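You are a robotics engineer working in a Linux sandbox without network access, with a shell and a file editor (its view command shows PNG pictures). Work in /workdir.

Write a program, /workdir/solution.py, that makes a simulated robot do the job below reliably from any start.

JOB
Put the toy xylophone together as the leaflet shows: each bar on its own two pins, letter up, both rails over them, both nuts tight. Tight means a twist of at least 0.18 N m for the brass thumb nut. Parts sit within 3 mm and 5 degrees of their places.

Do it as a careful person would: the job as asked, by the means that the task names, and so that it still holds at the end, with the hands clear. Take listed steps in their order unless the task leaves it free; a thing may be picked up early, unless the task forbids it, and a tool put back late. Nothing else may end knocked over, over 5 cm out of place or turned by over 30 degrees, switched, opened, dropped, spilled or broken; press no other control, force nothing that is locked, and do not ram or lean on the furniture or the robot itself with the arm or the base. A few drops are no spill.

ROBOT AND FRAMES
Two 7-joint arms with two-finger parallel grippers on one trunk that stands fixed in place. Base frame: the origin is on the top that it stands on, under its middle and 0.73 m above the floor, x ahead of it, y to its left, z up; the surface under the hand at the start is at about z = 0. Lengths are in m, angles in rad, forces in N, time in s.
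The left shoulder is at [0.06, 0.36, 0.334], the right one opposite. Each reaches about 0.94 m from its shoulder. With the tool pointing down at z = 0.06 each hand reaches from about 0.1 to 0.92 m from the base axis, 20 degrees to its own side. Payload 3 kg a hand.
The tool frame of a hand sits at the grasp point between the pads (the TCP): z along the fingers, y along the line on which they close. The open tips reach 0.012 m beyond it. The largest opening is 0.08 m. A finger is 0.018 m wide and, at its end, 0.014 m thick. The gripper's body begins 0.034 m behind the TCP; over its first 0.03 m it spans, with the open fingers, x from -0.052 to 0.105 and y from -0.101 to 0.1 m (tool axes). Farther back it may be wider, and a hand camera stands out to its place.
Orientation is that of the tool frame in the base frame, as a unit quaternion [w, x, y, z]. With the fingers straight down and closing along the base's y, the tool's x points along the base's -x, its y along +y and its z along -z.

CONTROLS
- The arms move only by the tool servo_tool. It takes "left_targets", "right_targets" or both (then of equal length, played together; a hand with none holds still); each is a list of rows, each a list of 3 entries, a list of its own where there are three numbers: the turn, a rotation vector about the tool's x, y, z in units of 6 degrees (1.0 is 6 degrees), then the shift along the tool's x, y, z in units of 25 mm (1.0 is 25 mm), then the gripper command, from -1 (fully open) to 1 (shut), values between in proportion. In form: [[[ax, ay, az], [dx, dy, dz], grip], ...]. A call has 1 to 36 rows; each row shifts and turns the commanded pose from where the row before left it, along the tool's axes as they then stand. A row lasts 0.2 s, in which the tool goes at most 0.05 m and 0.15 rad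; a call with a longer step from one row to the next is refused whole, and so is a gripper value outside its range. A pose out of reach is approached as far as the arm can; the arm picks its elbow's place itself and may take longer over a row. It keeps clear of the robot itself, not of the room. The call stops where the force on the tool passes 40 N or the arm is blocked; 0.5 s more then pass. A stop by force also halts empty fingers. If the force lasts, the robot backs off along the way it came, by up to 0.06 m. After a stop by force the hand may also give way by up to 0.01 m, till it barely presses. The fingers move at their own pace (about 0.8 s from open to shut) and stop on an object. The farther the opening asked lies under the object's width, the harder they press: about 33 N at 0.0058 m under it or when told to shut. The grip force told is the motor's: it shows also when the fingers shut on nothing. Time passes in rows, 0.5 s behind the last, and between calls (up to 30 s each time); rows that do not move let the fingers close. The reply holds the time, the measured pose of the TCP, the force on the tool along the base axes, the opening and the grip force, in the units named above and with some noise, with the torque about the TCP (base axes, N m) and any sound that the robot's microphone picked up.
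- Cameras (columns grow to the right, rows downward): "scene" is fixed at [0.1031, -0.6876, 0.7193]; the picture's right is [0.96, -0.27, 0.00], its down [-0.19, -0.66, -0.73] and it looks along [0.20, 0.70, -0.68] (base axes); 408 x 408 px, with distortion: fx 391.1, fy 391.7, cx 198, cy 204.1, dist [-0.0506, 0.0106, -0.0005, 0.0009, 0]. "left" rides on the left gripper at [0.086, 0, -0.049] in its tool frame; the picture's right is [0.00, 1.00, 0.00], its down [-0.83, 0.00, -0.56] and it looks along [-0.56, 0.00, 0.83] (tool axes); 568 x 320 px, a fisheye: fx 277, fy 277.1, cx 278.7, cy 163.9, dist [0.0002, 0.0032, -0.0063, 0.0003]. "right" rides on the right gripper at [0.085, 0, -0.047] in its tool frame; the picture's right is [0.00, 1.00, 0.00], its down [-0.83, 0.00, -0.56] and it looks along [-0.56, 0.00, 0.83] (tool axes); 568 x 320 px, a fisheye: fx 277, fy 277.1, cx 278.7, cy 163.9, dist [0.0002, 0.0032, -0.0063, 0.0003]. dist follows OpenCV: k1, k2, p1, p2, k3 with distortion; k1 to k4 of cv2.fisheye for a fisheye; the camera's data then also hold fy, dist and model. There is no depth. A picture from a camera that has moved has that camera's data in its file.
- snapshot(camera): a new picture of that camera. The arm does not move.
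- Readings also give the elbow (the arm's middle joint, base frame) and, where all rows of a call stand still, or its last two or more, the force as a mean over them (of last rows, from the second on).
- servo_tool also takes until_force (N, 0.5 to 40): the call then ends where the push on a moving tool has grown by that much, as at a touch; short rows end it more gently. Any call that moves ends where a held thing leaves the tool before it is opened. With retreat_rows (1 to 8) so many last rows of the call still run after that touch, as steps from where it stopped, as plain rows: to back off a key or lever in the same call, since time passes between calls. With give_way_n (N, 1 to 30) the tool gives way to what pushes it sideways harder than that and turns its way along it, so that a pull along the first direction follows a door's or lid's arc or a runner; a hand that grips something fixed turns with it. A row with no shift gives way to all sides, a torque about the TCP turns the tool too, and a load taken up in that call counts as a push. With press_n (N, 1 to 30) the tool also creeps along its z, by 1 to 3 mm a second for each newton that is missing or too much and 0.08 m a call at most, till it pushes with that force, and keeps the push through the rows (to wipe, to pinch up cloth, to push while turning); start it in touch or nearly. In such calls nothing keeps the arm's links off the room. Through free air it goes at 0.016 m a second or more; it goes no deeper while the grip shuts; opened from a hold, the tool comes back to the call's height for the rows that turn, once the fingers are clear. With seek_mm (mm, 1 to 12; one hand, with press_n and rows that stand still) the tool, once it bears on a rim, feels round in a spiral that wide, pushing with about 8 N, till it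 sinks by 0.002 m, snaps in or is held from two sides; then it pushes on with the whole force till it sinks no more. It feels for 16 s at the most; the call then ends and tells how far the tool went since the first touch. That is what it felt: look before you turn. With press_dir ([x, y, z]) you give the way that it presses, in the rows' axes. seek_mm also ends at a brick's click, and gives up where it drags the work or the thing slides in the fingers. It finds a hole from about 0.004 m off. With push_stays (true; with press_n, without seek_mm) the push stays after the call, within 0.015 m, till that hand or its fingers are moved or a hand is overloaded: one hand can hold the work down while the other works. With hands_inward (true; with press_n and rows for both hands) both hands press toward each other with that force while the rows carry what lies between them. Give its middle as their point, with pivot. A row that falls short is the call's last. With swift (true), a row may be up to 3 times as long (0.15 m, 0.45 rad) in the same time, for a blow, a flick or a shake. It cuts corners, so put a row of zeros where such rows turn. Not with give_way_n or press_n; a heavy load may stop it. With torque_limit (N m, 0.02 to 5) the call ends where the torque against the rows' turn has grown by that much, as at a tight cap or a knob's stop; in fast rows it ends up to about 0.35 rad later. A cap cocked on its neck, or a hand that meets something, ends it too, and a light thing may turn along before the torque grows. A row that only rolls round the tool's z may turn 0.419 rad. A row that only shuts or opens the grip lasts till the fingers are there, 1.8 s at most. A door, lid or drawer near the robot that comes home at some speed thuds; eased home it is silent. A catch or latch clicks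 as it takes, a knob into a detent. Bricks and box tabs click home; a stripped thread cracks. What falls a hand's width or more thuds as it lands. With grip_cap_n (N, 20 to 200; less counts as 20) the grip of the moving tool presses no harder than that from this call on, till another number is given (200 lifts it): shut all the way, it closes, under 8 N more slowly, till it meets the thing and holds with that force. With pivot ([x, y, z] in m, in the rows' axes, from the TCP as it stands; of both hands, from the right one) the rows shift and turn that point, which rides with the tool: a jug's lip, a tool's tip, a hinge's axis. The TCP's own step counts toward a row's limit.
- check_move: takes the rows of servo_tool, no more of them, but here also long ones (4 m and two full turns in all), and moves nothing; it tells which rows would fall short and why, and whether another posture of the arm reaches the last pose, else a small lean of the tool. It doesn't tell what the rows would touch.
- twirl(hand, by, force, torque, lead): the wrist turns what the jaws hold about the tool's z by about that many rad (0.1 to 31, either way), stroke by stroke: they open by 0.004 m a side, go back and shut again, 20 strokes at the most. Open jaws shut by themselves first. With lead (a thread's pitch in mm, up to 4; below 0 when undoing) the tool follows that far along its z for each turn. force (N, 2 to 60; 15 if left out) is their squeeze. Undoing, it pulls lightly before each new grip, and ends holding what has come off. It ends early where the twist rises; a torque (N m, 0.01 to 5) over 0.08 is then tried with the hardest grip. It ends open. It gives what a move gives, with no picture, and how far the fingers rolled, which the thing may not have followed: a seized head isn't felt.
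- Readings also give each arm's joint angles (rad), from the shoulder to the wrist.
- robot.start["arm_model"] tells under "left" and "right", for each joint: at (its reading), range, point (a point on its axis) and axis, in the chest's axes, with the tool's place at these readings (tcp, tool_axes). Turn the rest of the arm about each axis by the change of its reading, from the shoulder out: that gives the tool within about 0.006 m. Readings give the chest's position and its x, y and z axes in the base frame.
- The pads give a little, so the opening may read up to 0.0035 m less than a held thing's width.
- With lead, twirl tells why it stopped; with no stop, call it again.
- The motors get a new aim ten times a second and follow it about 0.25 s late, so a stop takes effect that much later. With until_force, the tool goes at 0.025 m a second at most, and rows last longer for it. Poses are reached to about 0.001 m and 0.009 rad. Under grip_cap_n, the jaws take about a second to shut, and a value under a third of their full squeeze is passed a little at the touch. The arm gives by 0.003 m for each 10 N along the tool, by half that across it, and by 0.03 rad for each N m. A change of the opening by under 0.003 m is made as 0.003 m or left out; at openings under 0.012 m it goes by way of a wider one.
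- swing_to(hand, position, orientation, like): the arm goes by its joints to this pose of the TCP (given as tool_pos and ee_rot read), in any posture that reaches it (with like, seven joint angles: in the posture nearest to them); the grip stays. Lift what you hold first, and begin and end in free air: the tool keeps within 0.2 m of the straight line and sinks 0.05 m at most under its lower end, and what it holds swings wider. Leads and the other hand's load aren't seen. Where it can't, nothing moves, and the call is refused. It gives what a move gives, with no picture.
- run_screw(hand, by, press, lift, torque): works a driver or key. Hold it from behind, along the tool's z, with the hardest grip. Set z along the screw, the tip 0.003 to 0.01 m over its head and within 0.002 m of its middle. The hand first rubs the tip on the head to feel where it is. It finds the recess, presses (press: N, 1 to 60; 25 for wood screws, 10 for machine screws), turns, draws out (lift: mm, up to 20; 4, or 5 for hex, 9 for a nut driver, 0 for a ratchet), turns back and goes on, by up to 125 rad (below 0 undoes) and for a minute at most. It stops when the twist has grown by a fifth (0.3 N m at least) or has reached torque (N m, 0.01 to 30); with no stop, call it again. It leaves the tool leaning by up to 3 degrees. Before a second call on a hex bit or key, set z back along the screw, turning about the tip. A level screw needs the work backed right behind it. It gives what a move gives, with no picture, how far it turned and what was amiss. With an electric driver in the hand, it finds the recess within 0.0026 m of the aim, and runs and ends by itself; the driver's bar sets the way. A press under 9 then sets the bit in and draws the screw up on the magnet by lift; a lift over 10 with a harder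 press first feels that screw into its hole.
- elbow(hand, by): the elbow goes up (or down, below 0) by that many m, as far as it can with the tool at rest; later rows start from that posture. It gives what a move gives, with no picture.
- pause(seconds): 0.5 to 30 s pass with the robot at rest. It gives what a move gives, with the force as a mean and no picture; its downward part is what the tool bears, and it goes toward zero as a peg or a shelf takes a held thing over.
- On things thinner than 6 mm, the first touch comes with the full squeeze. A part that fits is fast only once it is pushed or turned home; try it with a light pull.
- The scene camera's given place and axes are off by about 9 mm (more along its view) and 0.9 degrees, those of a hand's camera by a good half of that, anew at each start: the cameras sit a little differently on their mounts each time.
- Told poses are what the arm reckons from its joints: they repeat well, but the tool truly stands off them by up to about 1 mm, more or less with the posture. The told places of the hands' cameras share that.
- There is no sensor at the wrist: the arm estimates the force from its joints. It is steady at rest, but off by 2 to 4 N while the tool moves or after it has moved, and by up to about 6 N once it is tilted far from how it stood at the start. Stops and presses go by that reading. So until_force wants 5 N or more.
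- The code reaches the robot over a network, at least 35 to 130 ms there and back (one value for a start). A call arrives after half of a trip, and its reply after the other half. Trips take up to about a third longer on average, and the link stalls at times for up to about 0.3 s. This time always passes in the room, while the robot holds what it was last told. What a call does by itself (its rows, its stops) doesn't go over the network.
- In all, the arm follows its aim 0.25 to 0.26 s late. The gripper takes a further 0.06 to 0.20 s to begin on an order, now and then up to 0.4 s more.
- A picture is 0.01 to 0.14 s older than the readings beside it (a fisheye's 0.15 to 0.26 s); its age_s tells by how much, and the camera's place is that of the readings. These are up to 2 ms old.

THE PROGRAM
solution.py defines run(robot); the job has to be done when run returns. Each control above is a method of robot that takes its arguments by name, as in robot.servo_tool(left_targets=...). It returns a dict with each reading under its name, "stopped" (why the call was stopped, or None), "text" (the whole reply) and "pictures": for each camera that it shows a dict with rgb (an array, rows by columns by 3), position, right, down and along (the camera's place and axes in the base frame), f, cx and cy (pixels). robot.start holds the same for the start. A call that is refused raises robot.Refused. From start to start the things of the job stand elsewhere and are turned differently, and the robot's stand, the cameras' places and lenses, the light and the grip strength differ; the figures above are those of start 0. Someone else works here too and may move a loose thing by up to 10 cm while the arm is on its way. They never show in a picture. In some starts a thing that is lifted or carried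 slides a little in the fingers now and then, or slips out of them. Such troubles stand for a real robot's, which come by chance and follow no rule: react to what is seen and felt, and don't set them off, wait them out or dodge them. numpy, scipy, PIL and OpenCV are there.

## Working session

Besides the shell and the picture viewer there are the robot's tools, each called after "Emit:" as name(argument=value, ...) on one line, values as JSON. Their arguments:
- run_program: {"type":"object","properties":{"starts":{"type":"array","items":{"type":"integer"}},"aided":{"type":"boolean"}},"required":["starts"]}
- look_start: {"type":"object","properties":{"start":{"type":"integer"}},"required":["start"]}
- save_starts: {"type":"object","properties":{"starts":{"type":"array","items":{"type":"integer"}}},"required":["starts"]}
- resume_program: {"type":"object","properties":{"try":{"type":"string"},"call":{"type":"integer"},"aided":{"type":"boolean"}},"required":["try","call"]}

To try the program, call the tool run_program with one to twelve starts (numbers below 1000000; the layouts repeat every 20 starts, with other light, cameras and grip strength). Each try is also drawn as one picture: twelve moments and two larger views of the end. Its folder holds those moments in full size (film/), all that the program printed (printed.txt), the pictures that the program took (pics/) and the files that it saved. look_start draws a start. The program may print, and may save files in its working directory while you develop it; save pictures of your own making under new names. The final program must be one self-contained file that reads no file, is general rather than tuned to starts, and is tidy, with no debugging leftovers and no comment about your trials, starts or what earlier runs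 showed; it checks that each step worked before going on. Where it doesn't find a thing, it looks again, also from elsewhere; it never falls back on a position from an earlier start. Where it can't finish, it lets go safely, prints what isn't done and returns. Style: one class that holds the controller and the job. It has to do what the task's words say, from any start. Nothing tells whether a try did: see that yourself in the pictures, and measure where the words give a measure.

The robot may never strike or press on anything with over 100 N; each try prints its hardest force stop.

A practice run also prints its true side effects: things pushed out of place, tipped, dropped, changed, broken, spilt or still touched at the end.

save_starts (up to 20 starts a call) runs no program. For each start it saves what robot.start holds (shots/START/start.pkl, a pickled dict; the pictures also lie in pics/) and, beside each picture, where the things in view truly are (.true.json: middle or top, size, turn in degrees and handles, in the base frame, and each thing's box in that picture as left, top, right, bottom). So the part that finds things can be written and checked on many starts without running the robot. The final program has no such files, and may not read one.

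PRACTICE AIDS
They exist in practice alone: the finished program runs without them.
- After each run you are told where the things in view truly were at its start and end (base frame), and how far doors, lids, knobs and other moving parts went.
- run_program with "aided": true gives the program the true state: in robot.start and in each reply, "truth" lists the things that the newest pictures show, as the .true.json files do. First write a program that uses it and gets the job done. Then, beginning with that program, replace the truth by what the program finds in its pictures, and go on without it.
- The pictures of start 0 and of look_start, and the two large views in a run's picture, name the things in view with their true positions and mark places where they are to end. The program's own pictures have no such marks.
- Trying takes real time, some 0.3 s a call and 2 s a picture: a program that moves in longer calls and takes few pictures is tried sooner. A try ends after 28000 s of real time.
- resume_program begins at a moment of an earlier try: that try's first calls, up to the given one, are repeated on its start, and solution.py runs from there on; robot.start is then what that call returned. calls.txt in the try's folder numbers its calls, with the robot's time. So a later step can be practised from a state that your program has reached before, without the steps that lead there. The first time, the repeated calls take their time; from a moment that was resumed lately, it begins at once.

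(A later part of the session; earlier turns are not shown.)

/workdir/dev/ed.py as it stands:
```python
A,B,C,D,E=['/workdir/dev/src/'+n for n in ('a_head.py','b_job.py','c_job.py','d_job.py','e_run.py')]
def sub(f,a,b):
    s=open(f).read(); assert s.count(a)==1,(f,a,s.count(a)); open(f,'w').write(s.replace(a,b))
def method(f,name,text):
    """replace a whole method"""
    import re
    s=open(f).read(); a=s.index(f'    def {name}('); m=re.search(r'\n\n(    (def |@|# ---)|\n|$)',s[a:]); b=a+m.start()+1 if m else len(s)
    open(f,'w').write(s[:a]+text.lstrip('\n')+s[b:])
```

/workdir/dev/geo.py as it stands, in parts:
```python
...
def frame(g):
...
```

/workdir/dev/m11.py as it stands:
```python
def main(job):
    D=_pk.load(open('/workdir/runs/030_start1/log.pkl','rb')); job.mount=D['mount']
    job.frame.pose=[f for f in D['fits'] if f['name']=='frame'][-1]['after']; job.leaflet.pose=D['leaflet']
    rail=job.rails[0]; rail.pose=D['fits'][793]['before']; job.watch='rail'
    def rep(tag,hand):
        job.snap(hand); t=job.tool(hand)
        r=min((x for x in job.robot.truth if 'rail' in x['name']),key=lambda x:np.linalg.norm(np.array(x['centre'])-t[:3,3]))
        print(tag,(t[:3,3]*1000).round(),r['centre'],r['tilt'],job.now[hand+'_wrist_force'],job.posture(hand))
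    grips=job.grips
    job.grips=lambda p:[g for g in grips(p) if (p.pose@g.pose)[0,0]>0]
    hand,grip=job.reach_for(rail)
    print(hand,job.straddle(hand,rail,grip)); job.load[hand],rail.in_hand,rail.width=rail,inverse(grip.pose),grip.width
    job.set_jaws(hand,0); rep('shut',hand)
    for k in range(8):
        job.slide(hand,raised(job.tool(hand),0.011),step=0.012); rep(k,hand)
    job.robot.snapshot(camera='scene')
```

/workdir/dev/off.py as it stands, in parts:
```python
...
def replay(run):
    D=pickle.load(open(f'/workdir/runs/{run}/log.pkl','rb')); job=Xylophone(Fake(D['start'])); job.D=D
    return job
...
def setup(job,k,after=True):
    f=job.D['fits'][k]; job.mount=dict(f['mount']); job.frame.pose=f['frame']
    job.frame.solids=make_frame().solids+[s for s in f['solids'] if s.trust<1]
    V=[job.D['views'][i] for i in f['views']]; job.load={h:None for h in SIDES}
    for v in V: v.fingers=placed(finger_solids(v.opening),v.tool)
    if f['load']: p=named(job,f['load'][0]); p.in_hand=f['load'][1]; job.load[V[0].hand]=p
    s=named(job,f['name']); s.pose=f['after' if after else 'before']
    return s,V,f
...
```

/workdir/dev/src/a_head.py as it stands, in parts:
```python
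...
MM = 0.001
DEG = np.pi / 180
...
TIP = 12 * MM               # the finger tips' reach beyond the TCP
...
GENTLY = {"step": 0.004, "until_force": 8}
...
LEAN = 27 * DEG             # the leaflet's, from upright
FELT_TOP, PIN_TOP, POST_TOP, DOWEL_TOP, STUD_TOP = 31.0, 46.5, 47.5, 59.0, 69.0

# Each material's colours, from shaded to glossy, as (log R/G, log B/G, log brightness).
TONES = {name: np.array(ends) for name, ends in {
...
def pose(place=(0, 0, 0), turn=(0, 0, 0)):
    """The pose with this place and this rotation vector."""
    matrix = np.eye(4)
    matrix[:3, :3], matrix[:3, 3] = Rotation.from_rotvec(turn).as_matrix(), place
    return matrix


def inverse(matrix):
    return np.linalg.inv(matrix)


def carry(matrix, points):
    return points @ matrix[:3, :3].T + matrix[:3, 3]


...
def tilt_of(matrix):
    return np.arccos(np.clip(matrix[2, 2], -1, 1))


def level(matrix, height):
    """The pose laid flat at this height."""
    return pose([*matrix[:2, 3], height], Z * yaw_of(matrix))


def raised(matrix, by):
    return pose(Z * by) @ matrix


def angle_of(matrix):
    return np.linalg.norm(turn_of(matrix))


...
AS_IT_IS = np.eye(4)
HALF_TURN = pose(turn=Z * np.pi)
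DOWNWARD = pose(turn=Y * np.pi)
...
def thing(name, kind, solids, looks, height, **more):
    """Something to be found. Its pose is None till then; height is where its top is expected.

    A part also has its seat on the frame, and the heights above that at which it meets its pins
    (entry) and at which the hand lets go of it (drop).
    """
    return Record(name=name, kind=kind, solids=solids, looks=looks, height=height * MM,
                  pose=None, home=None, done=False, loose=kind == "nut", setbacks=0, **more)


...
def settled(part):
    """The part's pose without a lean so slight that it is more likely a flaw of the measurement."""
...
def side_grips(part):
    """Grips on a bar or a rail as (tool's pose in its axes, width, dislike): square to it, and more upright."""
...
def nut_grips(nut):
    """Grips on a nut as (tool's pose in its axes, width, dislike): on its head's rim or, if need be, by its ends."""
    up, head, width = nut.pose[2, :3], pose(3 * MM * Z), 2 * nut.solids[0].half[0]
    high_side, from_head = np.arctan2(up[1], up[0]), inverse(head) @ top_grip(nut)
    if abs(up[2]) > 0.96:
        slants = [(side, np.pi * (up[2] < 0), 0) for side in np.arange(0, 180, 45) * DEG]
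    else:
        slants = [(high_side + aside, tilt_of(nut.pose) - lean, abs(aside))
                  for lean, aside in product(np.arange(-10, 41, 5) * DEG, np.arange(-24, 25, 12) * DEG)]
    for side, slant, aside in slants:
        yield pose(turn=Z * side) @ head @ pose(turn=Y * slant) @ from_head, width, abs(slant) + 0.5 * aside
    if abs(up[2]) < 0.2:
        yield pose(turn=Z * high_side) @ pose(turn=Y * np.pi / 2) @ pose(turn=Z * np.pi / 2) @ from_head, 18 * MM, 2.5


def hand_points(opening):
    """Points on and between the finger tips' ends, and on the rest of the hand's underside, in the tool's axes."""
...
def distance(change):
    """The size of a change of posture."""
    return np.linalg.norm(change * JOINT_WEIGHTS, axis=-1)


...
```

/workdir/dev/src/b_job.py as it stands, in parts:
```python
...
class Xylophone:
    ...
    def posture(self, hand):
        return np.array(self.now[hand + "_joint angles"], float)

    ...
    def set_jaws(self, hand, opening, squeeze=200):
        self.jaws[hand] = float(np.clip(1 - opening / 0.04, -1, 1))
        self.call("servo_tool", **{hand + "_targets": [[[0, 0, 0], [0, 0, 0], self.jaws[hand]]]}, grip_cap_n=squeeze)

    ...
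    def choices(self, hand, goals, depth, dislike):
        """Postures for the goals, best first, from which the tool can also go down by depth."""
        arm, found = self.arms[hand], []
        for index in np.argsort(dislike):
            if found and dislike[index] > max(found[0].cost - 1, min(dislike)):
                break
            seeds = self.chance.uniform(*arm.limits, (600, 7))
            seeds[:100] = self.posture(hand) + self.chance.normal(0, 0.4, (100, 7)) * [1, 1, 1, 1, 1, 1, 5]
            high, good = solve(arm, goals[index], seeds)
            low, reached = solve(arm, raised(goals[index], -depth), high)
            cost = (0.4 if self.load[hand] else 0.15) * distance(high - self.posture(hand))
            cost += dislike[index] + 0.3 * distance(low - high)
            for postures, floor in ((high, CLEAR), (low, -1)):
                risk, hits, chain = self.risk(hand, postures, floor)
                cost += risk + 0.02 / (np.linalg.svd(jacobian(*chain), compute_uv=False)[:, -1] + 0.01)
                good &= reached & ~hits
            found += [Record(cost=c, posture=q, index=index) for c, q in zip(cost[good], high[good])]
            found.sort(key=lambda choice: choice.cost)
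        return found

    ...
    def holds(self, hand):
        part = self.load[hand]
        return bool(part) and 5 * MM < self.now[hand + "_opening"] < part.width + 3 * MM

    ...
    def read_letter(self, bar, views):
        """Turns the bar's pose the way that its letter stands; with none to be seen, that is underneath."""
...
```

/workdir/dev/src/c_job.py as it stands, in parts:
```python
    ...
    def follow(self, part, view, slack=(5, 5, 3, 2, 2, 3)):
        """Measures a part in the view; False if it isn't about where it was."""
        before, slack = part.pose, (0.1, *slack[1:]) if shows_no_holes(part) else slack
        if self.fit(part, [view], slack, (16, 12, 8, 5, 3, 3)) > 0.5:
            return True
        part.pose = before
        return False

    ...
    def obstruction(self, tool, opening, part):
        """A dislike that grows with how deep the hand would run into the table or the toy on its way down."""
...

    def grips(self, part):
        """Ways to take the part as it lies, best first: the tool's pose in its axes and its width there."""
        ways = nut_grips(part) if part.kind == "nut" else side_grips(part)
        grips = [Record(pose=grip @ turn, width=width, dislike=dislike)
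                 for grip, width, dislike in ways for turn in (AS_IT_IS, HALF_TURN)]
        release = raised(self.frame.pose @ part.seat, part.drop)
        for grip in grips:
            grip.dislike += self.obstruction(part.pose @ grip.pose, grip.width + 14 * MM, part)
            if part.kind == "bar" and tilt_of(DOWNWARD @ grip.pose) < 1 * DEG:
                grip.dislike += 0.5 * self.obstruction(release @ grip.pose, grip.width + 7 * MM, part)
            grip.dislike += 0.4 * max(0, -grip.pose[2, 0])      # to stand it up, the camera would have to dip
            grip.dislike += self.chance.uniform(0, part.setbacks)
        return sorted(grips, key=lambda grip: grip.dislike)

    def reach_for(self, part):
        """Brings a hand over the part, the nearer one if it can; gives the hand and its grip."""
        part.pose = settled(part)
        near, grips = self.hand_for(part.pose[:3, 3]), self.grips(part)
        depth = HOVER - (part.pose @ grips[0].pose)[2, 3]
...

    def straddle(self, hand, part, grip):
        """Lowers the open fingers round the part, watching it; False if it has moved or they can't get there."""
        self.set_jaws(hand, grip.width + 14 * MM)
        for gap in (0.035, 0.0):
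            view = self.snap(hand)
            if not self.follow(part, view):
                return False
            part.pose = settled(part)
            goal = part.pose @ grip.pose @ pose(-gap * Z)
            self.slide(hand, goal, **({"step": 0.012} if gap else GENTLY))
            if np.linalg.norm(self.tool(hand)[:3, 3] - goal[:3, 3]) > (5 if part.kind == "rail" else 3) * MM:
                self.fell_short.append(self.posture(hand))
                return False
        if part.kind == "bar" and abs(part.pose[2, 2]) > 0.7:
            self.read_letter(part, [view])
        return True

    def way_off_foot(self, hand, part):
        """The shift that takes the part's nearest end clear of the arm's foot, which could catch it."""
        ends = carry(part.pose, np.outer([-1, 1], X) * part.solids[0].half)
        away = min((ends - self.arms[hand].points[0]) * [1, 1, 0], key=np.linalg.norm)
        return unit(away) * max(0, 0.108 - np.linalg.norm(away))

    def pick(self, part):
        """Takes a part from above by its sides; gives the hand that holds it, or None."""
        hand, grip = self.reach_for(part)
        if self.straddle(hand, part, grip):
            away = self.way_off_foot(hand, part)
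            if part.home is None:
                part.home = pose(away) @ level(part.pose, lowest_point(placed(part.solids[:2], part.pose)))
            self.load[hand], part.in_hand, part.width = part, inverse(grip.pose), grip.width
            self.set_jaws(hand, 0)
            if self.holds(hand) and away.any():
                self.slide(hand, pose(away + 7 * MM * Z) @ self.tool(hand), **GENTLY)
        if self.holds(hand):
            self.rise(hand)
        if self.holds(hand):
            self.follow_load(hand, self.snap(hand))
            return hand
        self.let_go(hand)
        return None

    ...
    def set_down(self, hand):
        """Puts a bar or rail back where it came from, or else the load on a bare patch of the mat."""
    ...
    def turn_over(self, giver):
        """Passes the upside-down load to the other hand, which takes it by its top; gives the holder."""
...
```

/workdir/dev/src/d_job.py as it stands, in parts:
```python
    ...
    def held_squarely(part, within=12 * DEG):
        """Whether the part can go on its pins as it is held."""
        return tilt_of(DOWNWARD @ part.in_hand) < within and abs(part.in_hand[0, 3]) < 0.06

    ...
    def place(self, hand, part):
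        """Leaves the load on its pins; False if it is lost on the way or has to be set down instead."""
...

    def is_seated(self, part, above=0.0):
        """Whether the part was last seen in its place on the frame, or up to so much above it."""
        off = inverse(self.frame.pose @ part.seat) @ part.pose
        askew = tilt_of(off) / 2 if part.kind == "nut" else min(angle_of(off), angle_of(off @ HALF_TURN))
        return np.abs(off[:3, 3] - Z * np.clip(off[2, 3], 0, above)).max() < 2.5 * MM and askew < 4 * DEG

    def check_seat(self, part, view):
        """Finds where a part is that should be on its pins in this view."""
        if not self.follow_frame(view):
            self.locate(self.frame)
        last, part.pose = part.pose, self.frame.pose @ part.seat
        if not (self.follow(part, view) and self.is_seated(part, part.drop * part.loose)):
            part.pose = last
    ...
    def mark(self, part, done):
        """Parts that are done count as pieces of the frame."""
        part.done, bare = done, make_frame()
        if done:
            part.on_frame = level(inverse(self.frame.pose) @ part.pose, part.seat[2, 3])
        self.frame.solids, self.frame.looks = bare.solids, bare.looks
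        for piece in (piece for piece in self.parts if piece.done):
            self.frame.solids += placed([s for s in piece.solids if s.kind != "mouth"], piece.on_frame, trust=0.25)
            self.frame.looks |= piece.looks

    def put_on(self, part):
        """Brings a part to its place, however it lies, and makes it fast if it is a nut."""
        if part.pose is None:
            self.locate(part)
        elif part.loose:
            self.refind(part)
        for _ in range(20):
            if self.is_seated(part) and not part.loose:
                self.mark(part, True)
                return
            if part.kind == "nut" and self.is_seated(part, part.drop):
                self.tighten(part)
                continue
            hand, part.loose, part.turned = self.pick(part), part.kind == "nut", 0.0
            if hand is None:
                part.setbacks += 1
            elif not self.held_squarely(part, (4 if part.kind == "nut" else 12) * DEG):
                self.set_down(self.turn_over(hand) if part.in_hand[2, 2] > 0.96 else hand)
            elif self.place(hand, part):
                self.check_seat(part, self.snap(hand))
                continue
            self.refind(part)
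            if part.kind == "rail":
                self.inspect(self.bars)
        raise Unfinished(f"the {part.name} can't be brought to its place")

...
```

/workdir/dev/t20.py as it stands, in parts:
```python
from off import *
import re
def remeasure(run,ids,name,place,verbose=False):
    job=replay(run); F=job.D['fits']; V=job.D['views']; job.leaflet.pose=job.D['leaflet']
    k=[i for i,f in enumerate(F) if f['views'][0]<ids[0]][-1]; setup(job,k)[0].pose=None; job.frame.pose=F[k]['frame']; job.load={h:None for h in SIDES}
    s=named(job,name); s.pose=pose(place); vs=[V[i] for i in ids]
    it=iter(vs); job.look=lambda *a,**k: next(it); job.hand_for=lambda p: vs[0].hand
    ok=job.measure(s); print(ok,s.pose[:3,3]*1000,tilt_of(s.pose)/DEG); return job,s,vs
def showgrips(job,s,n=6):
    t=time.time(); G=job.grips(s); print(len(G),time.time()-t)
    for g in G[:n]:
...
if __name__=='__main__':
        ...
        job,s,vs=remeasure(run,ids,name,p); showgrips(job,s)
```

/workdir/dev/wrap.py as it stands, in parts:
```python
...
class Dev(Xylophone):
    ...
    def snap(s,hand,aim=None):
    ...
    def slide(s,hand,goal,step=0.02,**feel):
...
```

View /tmp/a.png

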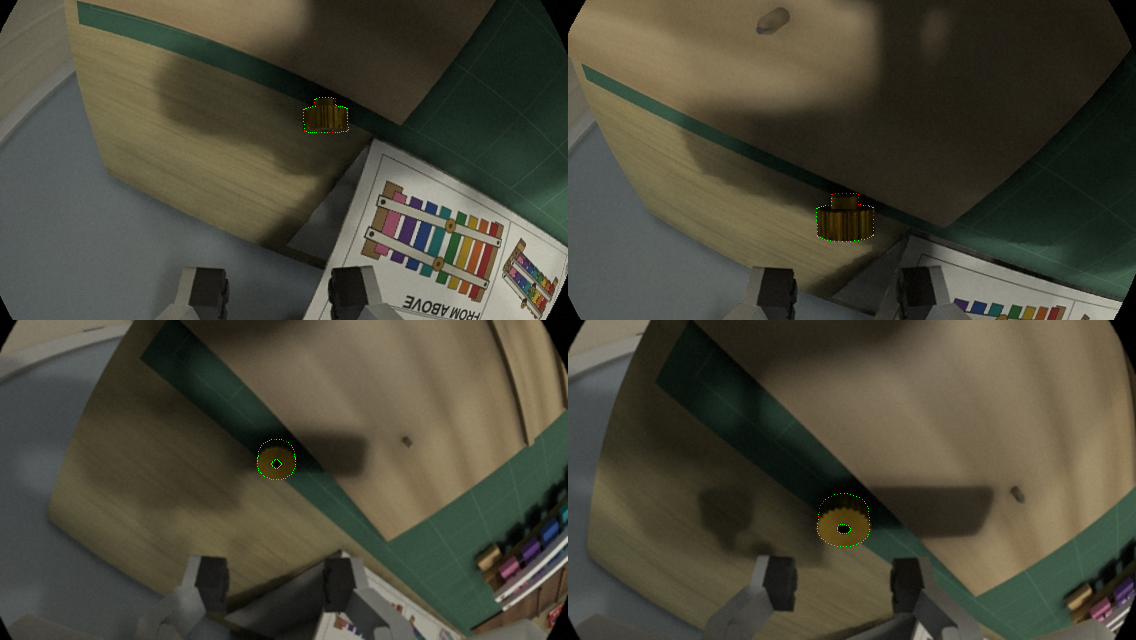

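```bash
cd /workdir/dev; cat > /tmp/e.py <<'E'
import sys; sys.path.insert(0,'/workdir/dev')
from ed import *
method(D,'is_seated','''
    def is_seated(self, part, above=0.0):
        """Whether the part was last seen on its pins, right down or up to so much higher.

        Beside its pins a part is off by far more than is allowed for the arms' errors here.
        """
        off = inverse(self.frame.pose @ part.seat) @ part.pose
        half = part.solids[0].half[0] * (part.kind != "nut")
        ends = carry(off, np.outer([-1, 1], X) * half)
        aside, up = np.hypot(np.abs(ends[:, 0]) - half, ends[:, 1]), ends[:, 2]
        return aside.max() < 7 * MM and np.abs(up - up.clip(0, above)).max() < 3.5 * MM and tilt_of(off) < 20 * DEG
''')
sub(D,'''        if done:
            part.on_frame = level(inverse(self.frame.pose) @ part.pose, part.seat[2, 3])
''','''        if done:
            part.on_frame = level(inverse(self.frame.pose) @ part.pose, 0)
            part.on_frame[:3, 3] = part.seat[:3, 3] + (part.on_frame - part.seat)[:3, 3].clip(-MM, MM) * [1, 1, 0]
''')
sub(A,"pose=None, home=None, done=False, loose=kind == \"nut\", setbacks=0, **more)","pose=None, home=None, done=False, loose=kind == \"nut\", misses=[], **more)")
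sub(D,'''            if hand is None:
                part.setbacks += 1
            elif not self.held_squarely(part, (4 if part.kind == "nut" else 12) * DEG):
                self.set_down(self.turn_over(hand) if part.in_hand[2, 2] > 0.96 else hand)
            elif self.place(hand, part):
''','''            if hand and not self.held_squarely(part, (4 if part.kind == "nut" else 12) * DEG):
                self.set_down(self.turn_over(hand) if part.in_hand[2, 2] > 0.96 else hand)
            elif hand and self.place(hand, part):
''')
method(C,'grips','''
    def grips(self, part):
        """Ways to take the part as it lies, best first: the tool's pose in its axes and its width there."""
        ways = nut_grips(part) if part.kind == "nut" else side_grips(part)
        grips = [Record(pose=grip @ turn, width=width, dislike=dislike)
                 for grip, width, dislike in ways for turn in (AS_IT_IS, HALF_TURN)]
        release = raised(self.frame.pose @ part.seat, part.drop)
        for grip in grips:
            tool = part.pose @ grip.pose
            grip.dislike += self.obstruction(tool, grip.width + 14 * MM, part)
            grip.dislike += max(0, PEG_TOP * MM - carry(tool, hand_points(0)[1])[:, 2].min()) / (20 * MM)
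            if part.kind == "bar" and tilt_of(DOWNWARD @ grip.pose) < 1 * DEG:
                grip.dislike += 0.5 * self.obstruction(release @ grip.pose, grip.width + 7 * MM, part)
            grip.dislike += 0.2 * max(0, -grip.pose[2, 0])      # to stand it up, the camera would have to dip
            for miss in inverse(tool) @ np.reshape(part.misses, (-1, 4, 4)):
                grip.dislike += 2 * np.exp(-np.sum((miss[:3, 3] / 0.015) ** 2) - (angle_of(miss) / 0.3) ** 2)
        return sorted(grips, key=lambda grip: grip.dislike)
''')
sub(A,"FELT_TOP, PIN_TOP, POST_TOP, DOWEL_TOP, STUD_TOP = 31.0, 46.5, 47.5, 59.0, 69.0\n","FELT_TOP, PIN_TOP, POST_TOP, DOWEL_TOP, STUD_TOP = 31.0, 46.5, 47.5, 59.0, 69.0\nBOARD_TOP, PEG_TOP = 8.0, 30.0      # of the boards on which the parts come\n")
method(C,'straddle','''
    def straddle(self, hand, part, grip):
        """Lowers the open fingers round the part, watching it; False if it has moved or they can't get there."""
        self.set_jaws(hand, grip.width + 14 * MM)
        for gap in (0.035, 0.0):
            view = self.snap(hand)
            if not self.follow(part, view):
                return False
            part.pose = settled(part)
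            goal = part.pose @ grip.pose @ pose(-gap * Z)
            self.slide(hand, goal, **({"step": 0.012} if gap else GENTLY))
            short = np.linalg.norm(self.tool(hand)[:3, 3] - goal[:3, 3])
            if short > (5 if part.kind == "rail" else 3) * MM:
                part.misses.append(part.pose @ grip.pose)
                self.fell_short.append(self.posture(hand))
                return False
        if self.tool(hand)[2, 3] > goal[2, 3] + 1 * MM:     # the tips bear on something and couldn't close freely
            self.slide(hand, raised(self.tool(hand), 1.5 * MM))
        if part.kind == "bar" and abs(part.pose[2, 2]) > 0.7:
            self.read_letter(part, [view])
        return True
''')
sub(C,'''            self.set_jaws(hand, 0)
            if self.holds(hand) and away.any():
''','''            self.set_jaws(hand, 0)
            if not self.holds(hand):
                part.misses.append(self.tool(hand))
            elif away.any():
''')
sub(A,'''    if abs(up[2]) > 0.96:
        slants =''','''    if abs(up[2]) > 0.96:
        tips = (nut.pose @ head)[2, 3] + from_head[2, 3] - TIP
        from_head = raised(from_head, max(0, (BOARD_TOP + 1.5) * MM - tips) * (up[2] > 0))
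        slants =''')
sub(B,'''            cost += dislike[index] + 0.3 * distance(low - high)
''','''            cost += dislike[index] + 0.3 * distance(low - high)
            if not depth:       # views agree best when taken from like postures
                cost += 0.5 * np.linalg.norm((high - self.posture(hand))[:, :6], axis=1)
''')
E
python3 /tmp/e.py; grep -n "setbacks" src/*; cat > t26.py <<'E'
from t20 import *
for run,k in (('032_start8',321),('032_start0',243),('030_start1',1403)):
    job=replay(run); job.leaflet.pose=job.D['leaflet']; s,V,f=setup(job,k,False); s.pose=settled(s)
    for n in range(2):
        t=time.time(); G=job.grips(s)
        for g in G[:3]:
            T=s.pose@g.pose; tips,body=[carry(T,p) for p in hand_points(g.width+0.014)]
            print(round(g.dislike,2),'lean',np.degrees(np.arcsin(T[2,:2])).round(),'inhand',round(tilt_of(DOWNWARD@g.pose)/DEG),'tips',round(tips[:,2].min()*1000,1),'body',round(body[:,2].min()*1000),round(time.time()-t,1))
        s.misses.append(s.pose@G[0].pose)
    print()
E
python3 t26.py
```

```text
16.16 lean [-12. -17.] inhand 55 tips -3.7 body 16 1.2
17.17 lean [-11.  -8.] inhand 55 tips 1.1 body 26 1.2
18.75 lean [-10.   0.] inhand 55 tips 6.0 body 32 1.2
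18.16 lean [-12. -17.] inhand 55 tips -3.7 body 16 1.2
18.39 lean [-11.  -8.] inhand 55 tips 1.1 body 26 1.2
19.03 lean [-10.   0.] inhand 55 tips 6.0 body 32 1.2

0.0 lean [0. 0.] inhand 0 tips 9.5 body 36 0.1
0.0 lean [0. 0.] inhand 0 tips 9.5 body 36 0.1
0.0 lean [0. 0.] inhand 0 tips 9.5 body 36 0.1
0.0 lean [0. 0.] inhand 0 tips 9.5 body 36 0.1
0.0 lean [-0.  0.] inhand 0 tips 9.5 body 36 0.1
0.0 lean [0. 0.] inhand 0 tips 9.5 body 36 0.1

1.86 lean [ 5. 12.] inhand 85 tips 1.2 body 26 1.1
6.83 lean [10.  0.] inhand 100 tips 7.3 body 33 1.1
7.07 lean [-5. -0.] inhand 95 tips 8.1 body 34 1.1
3.86 lean [ 5. 12.] inhand 85 tips 1.2 body 26 1.2
6.83 lean [10.  0.] inhand 100 tips 7.3 body 33 1.2
7.93 lean [-5. -0.] inhand 95 tips 8.1 body 34 1.2
```

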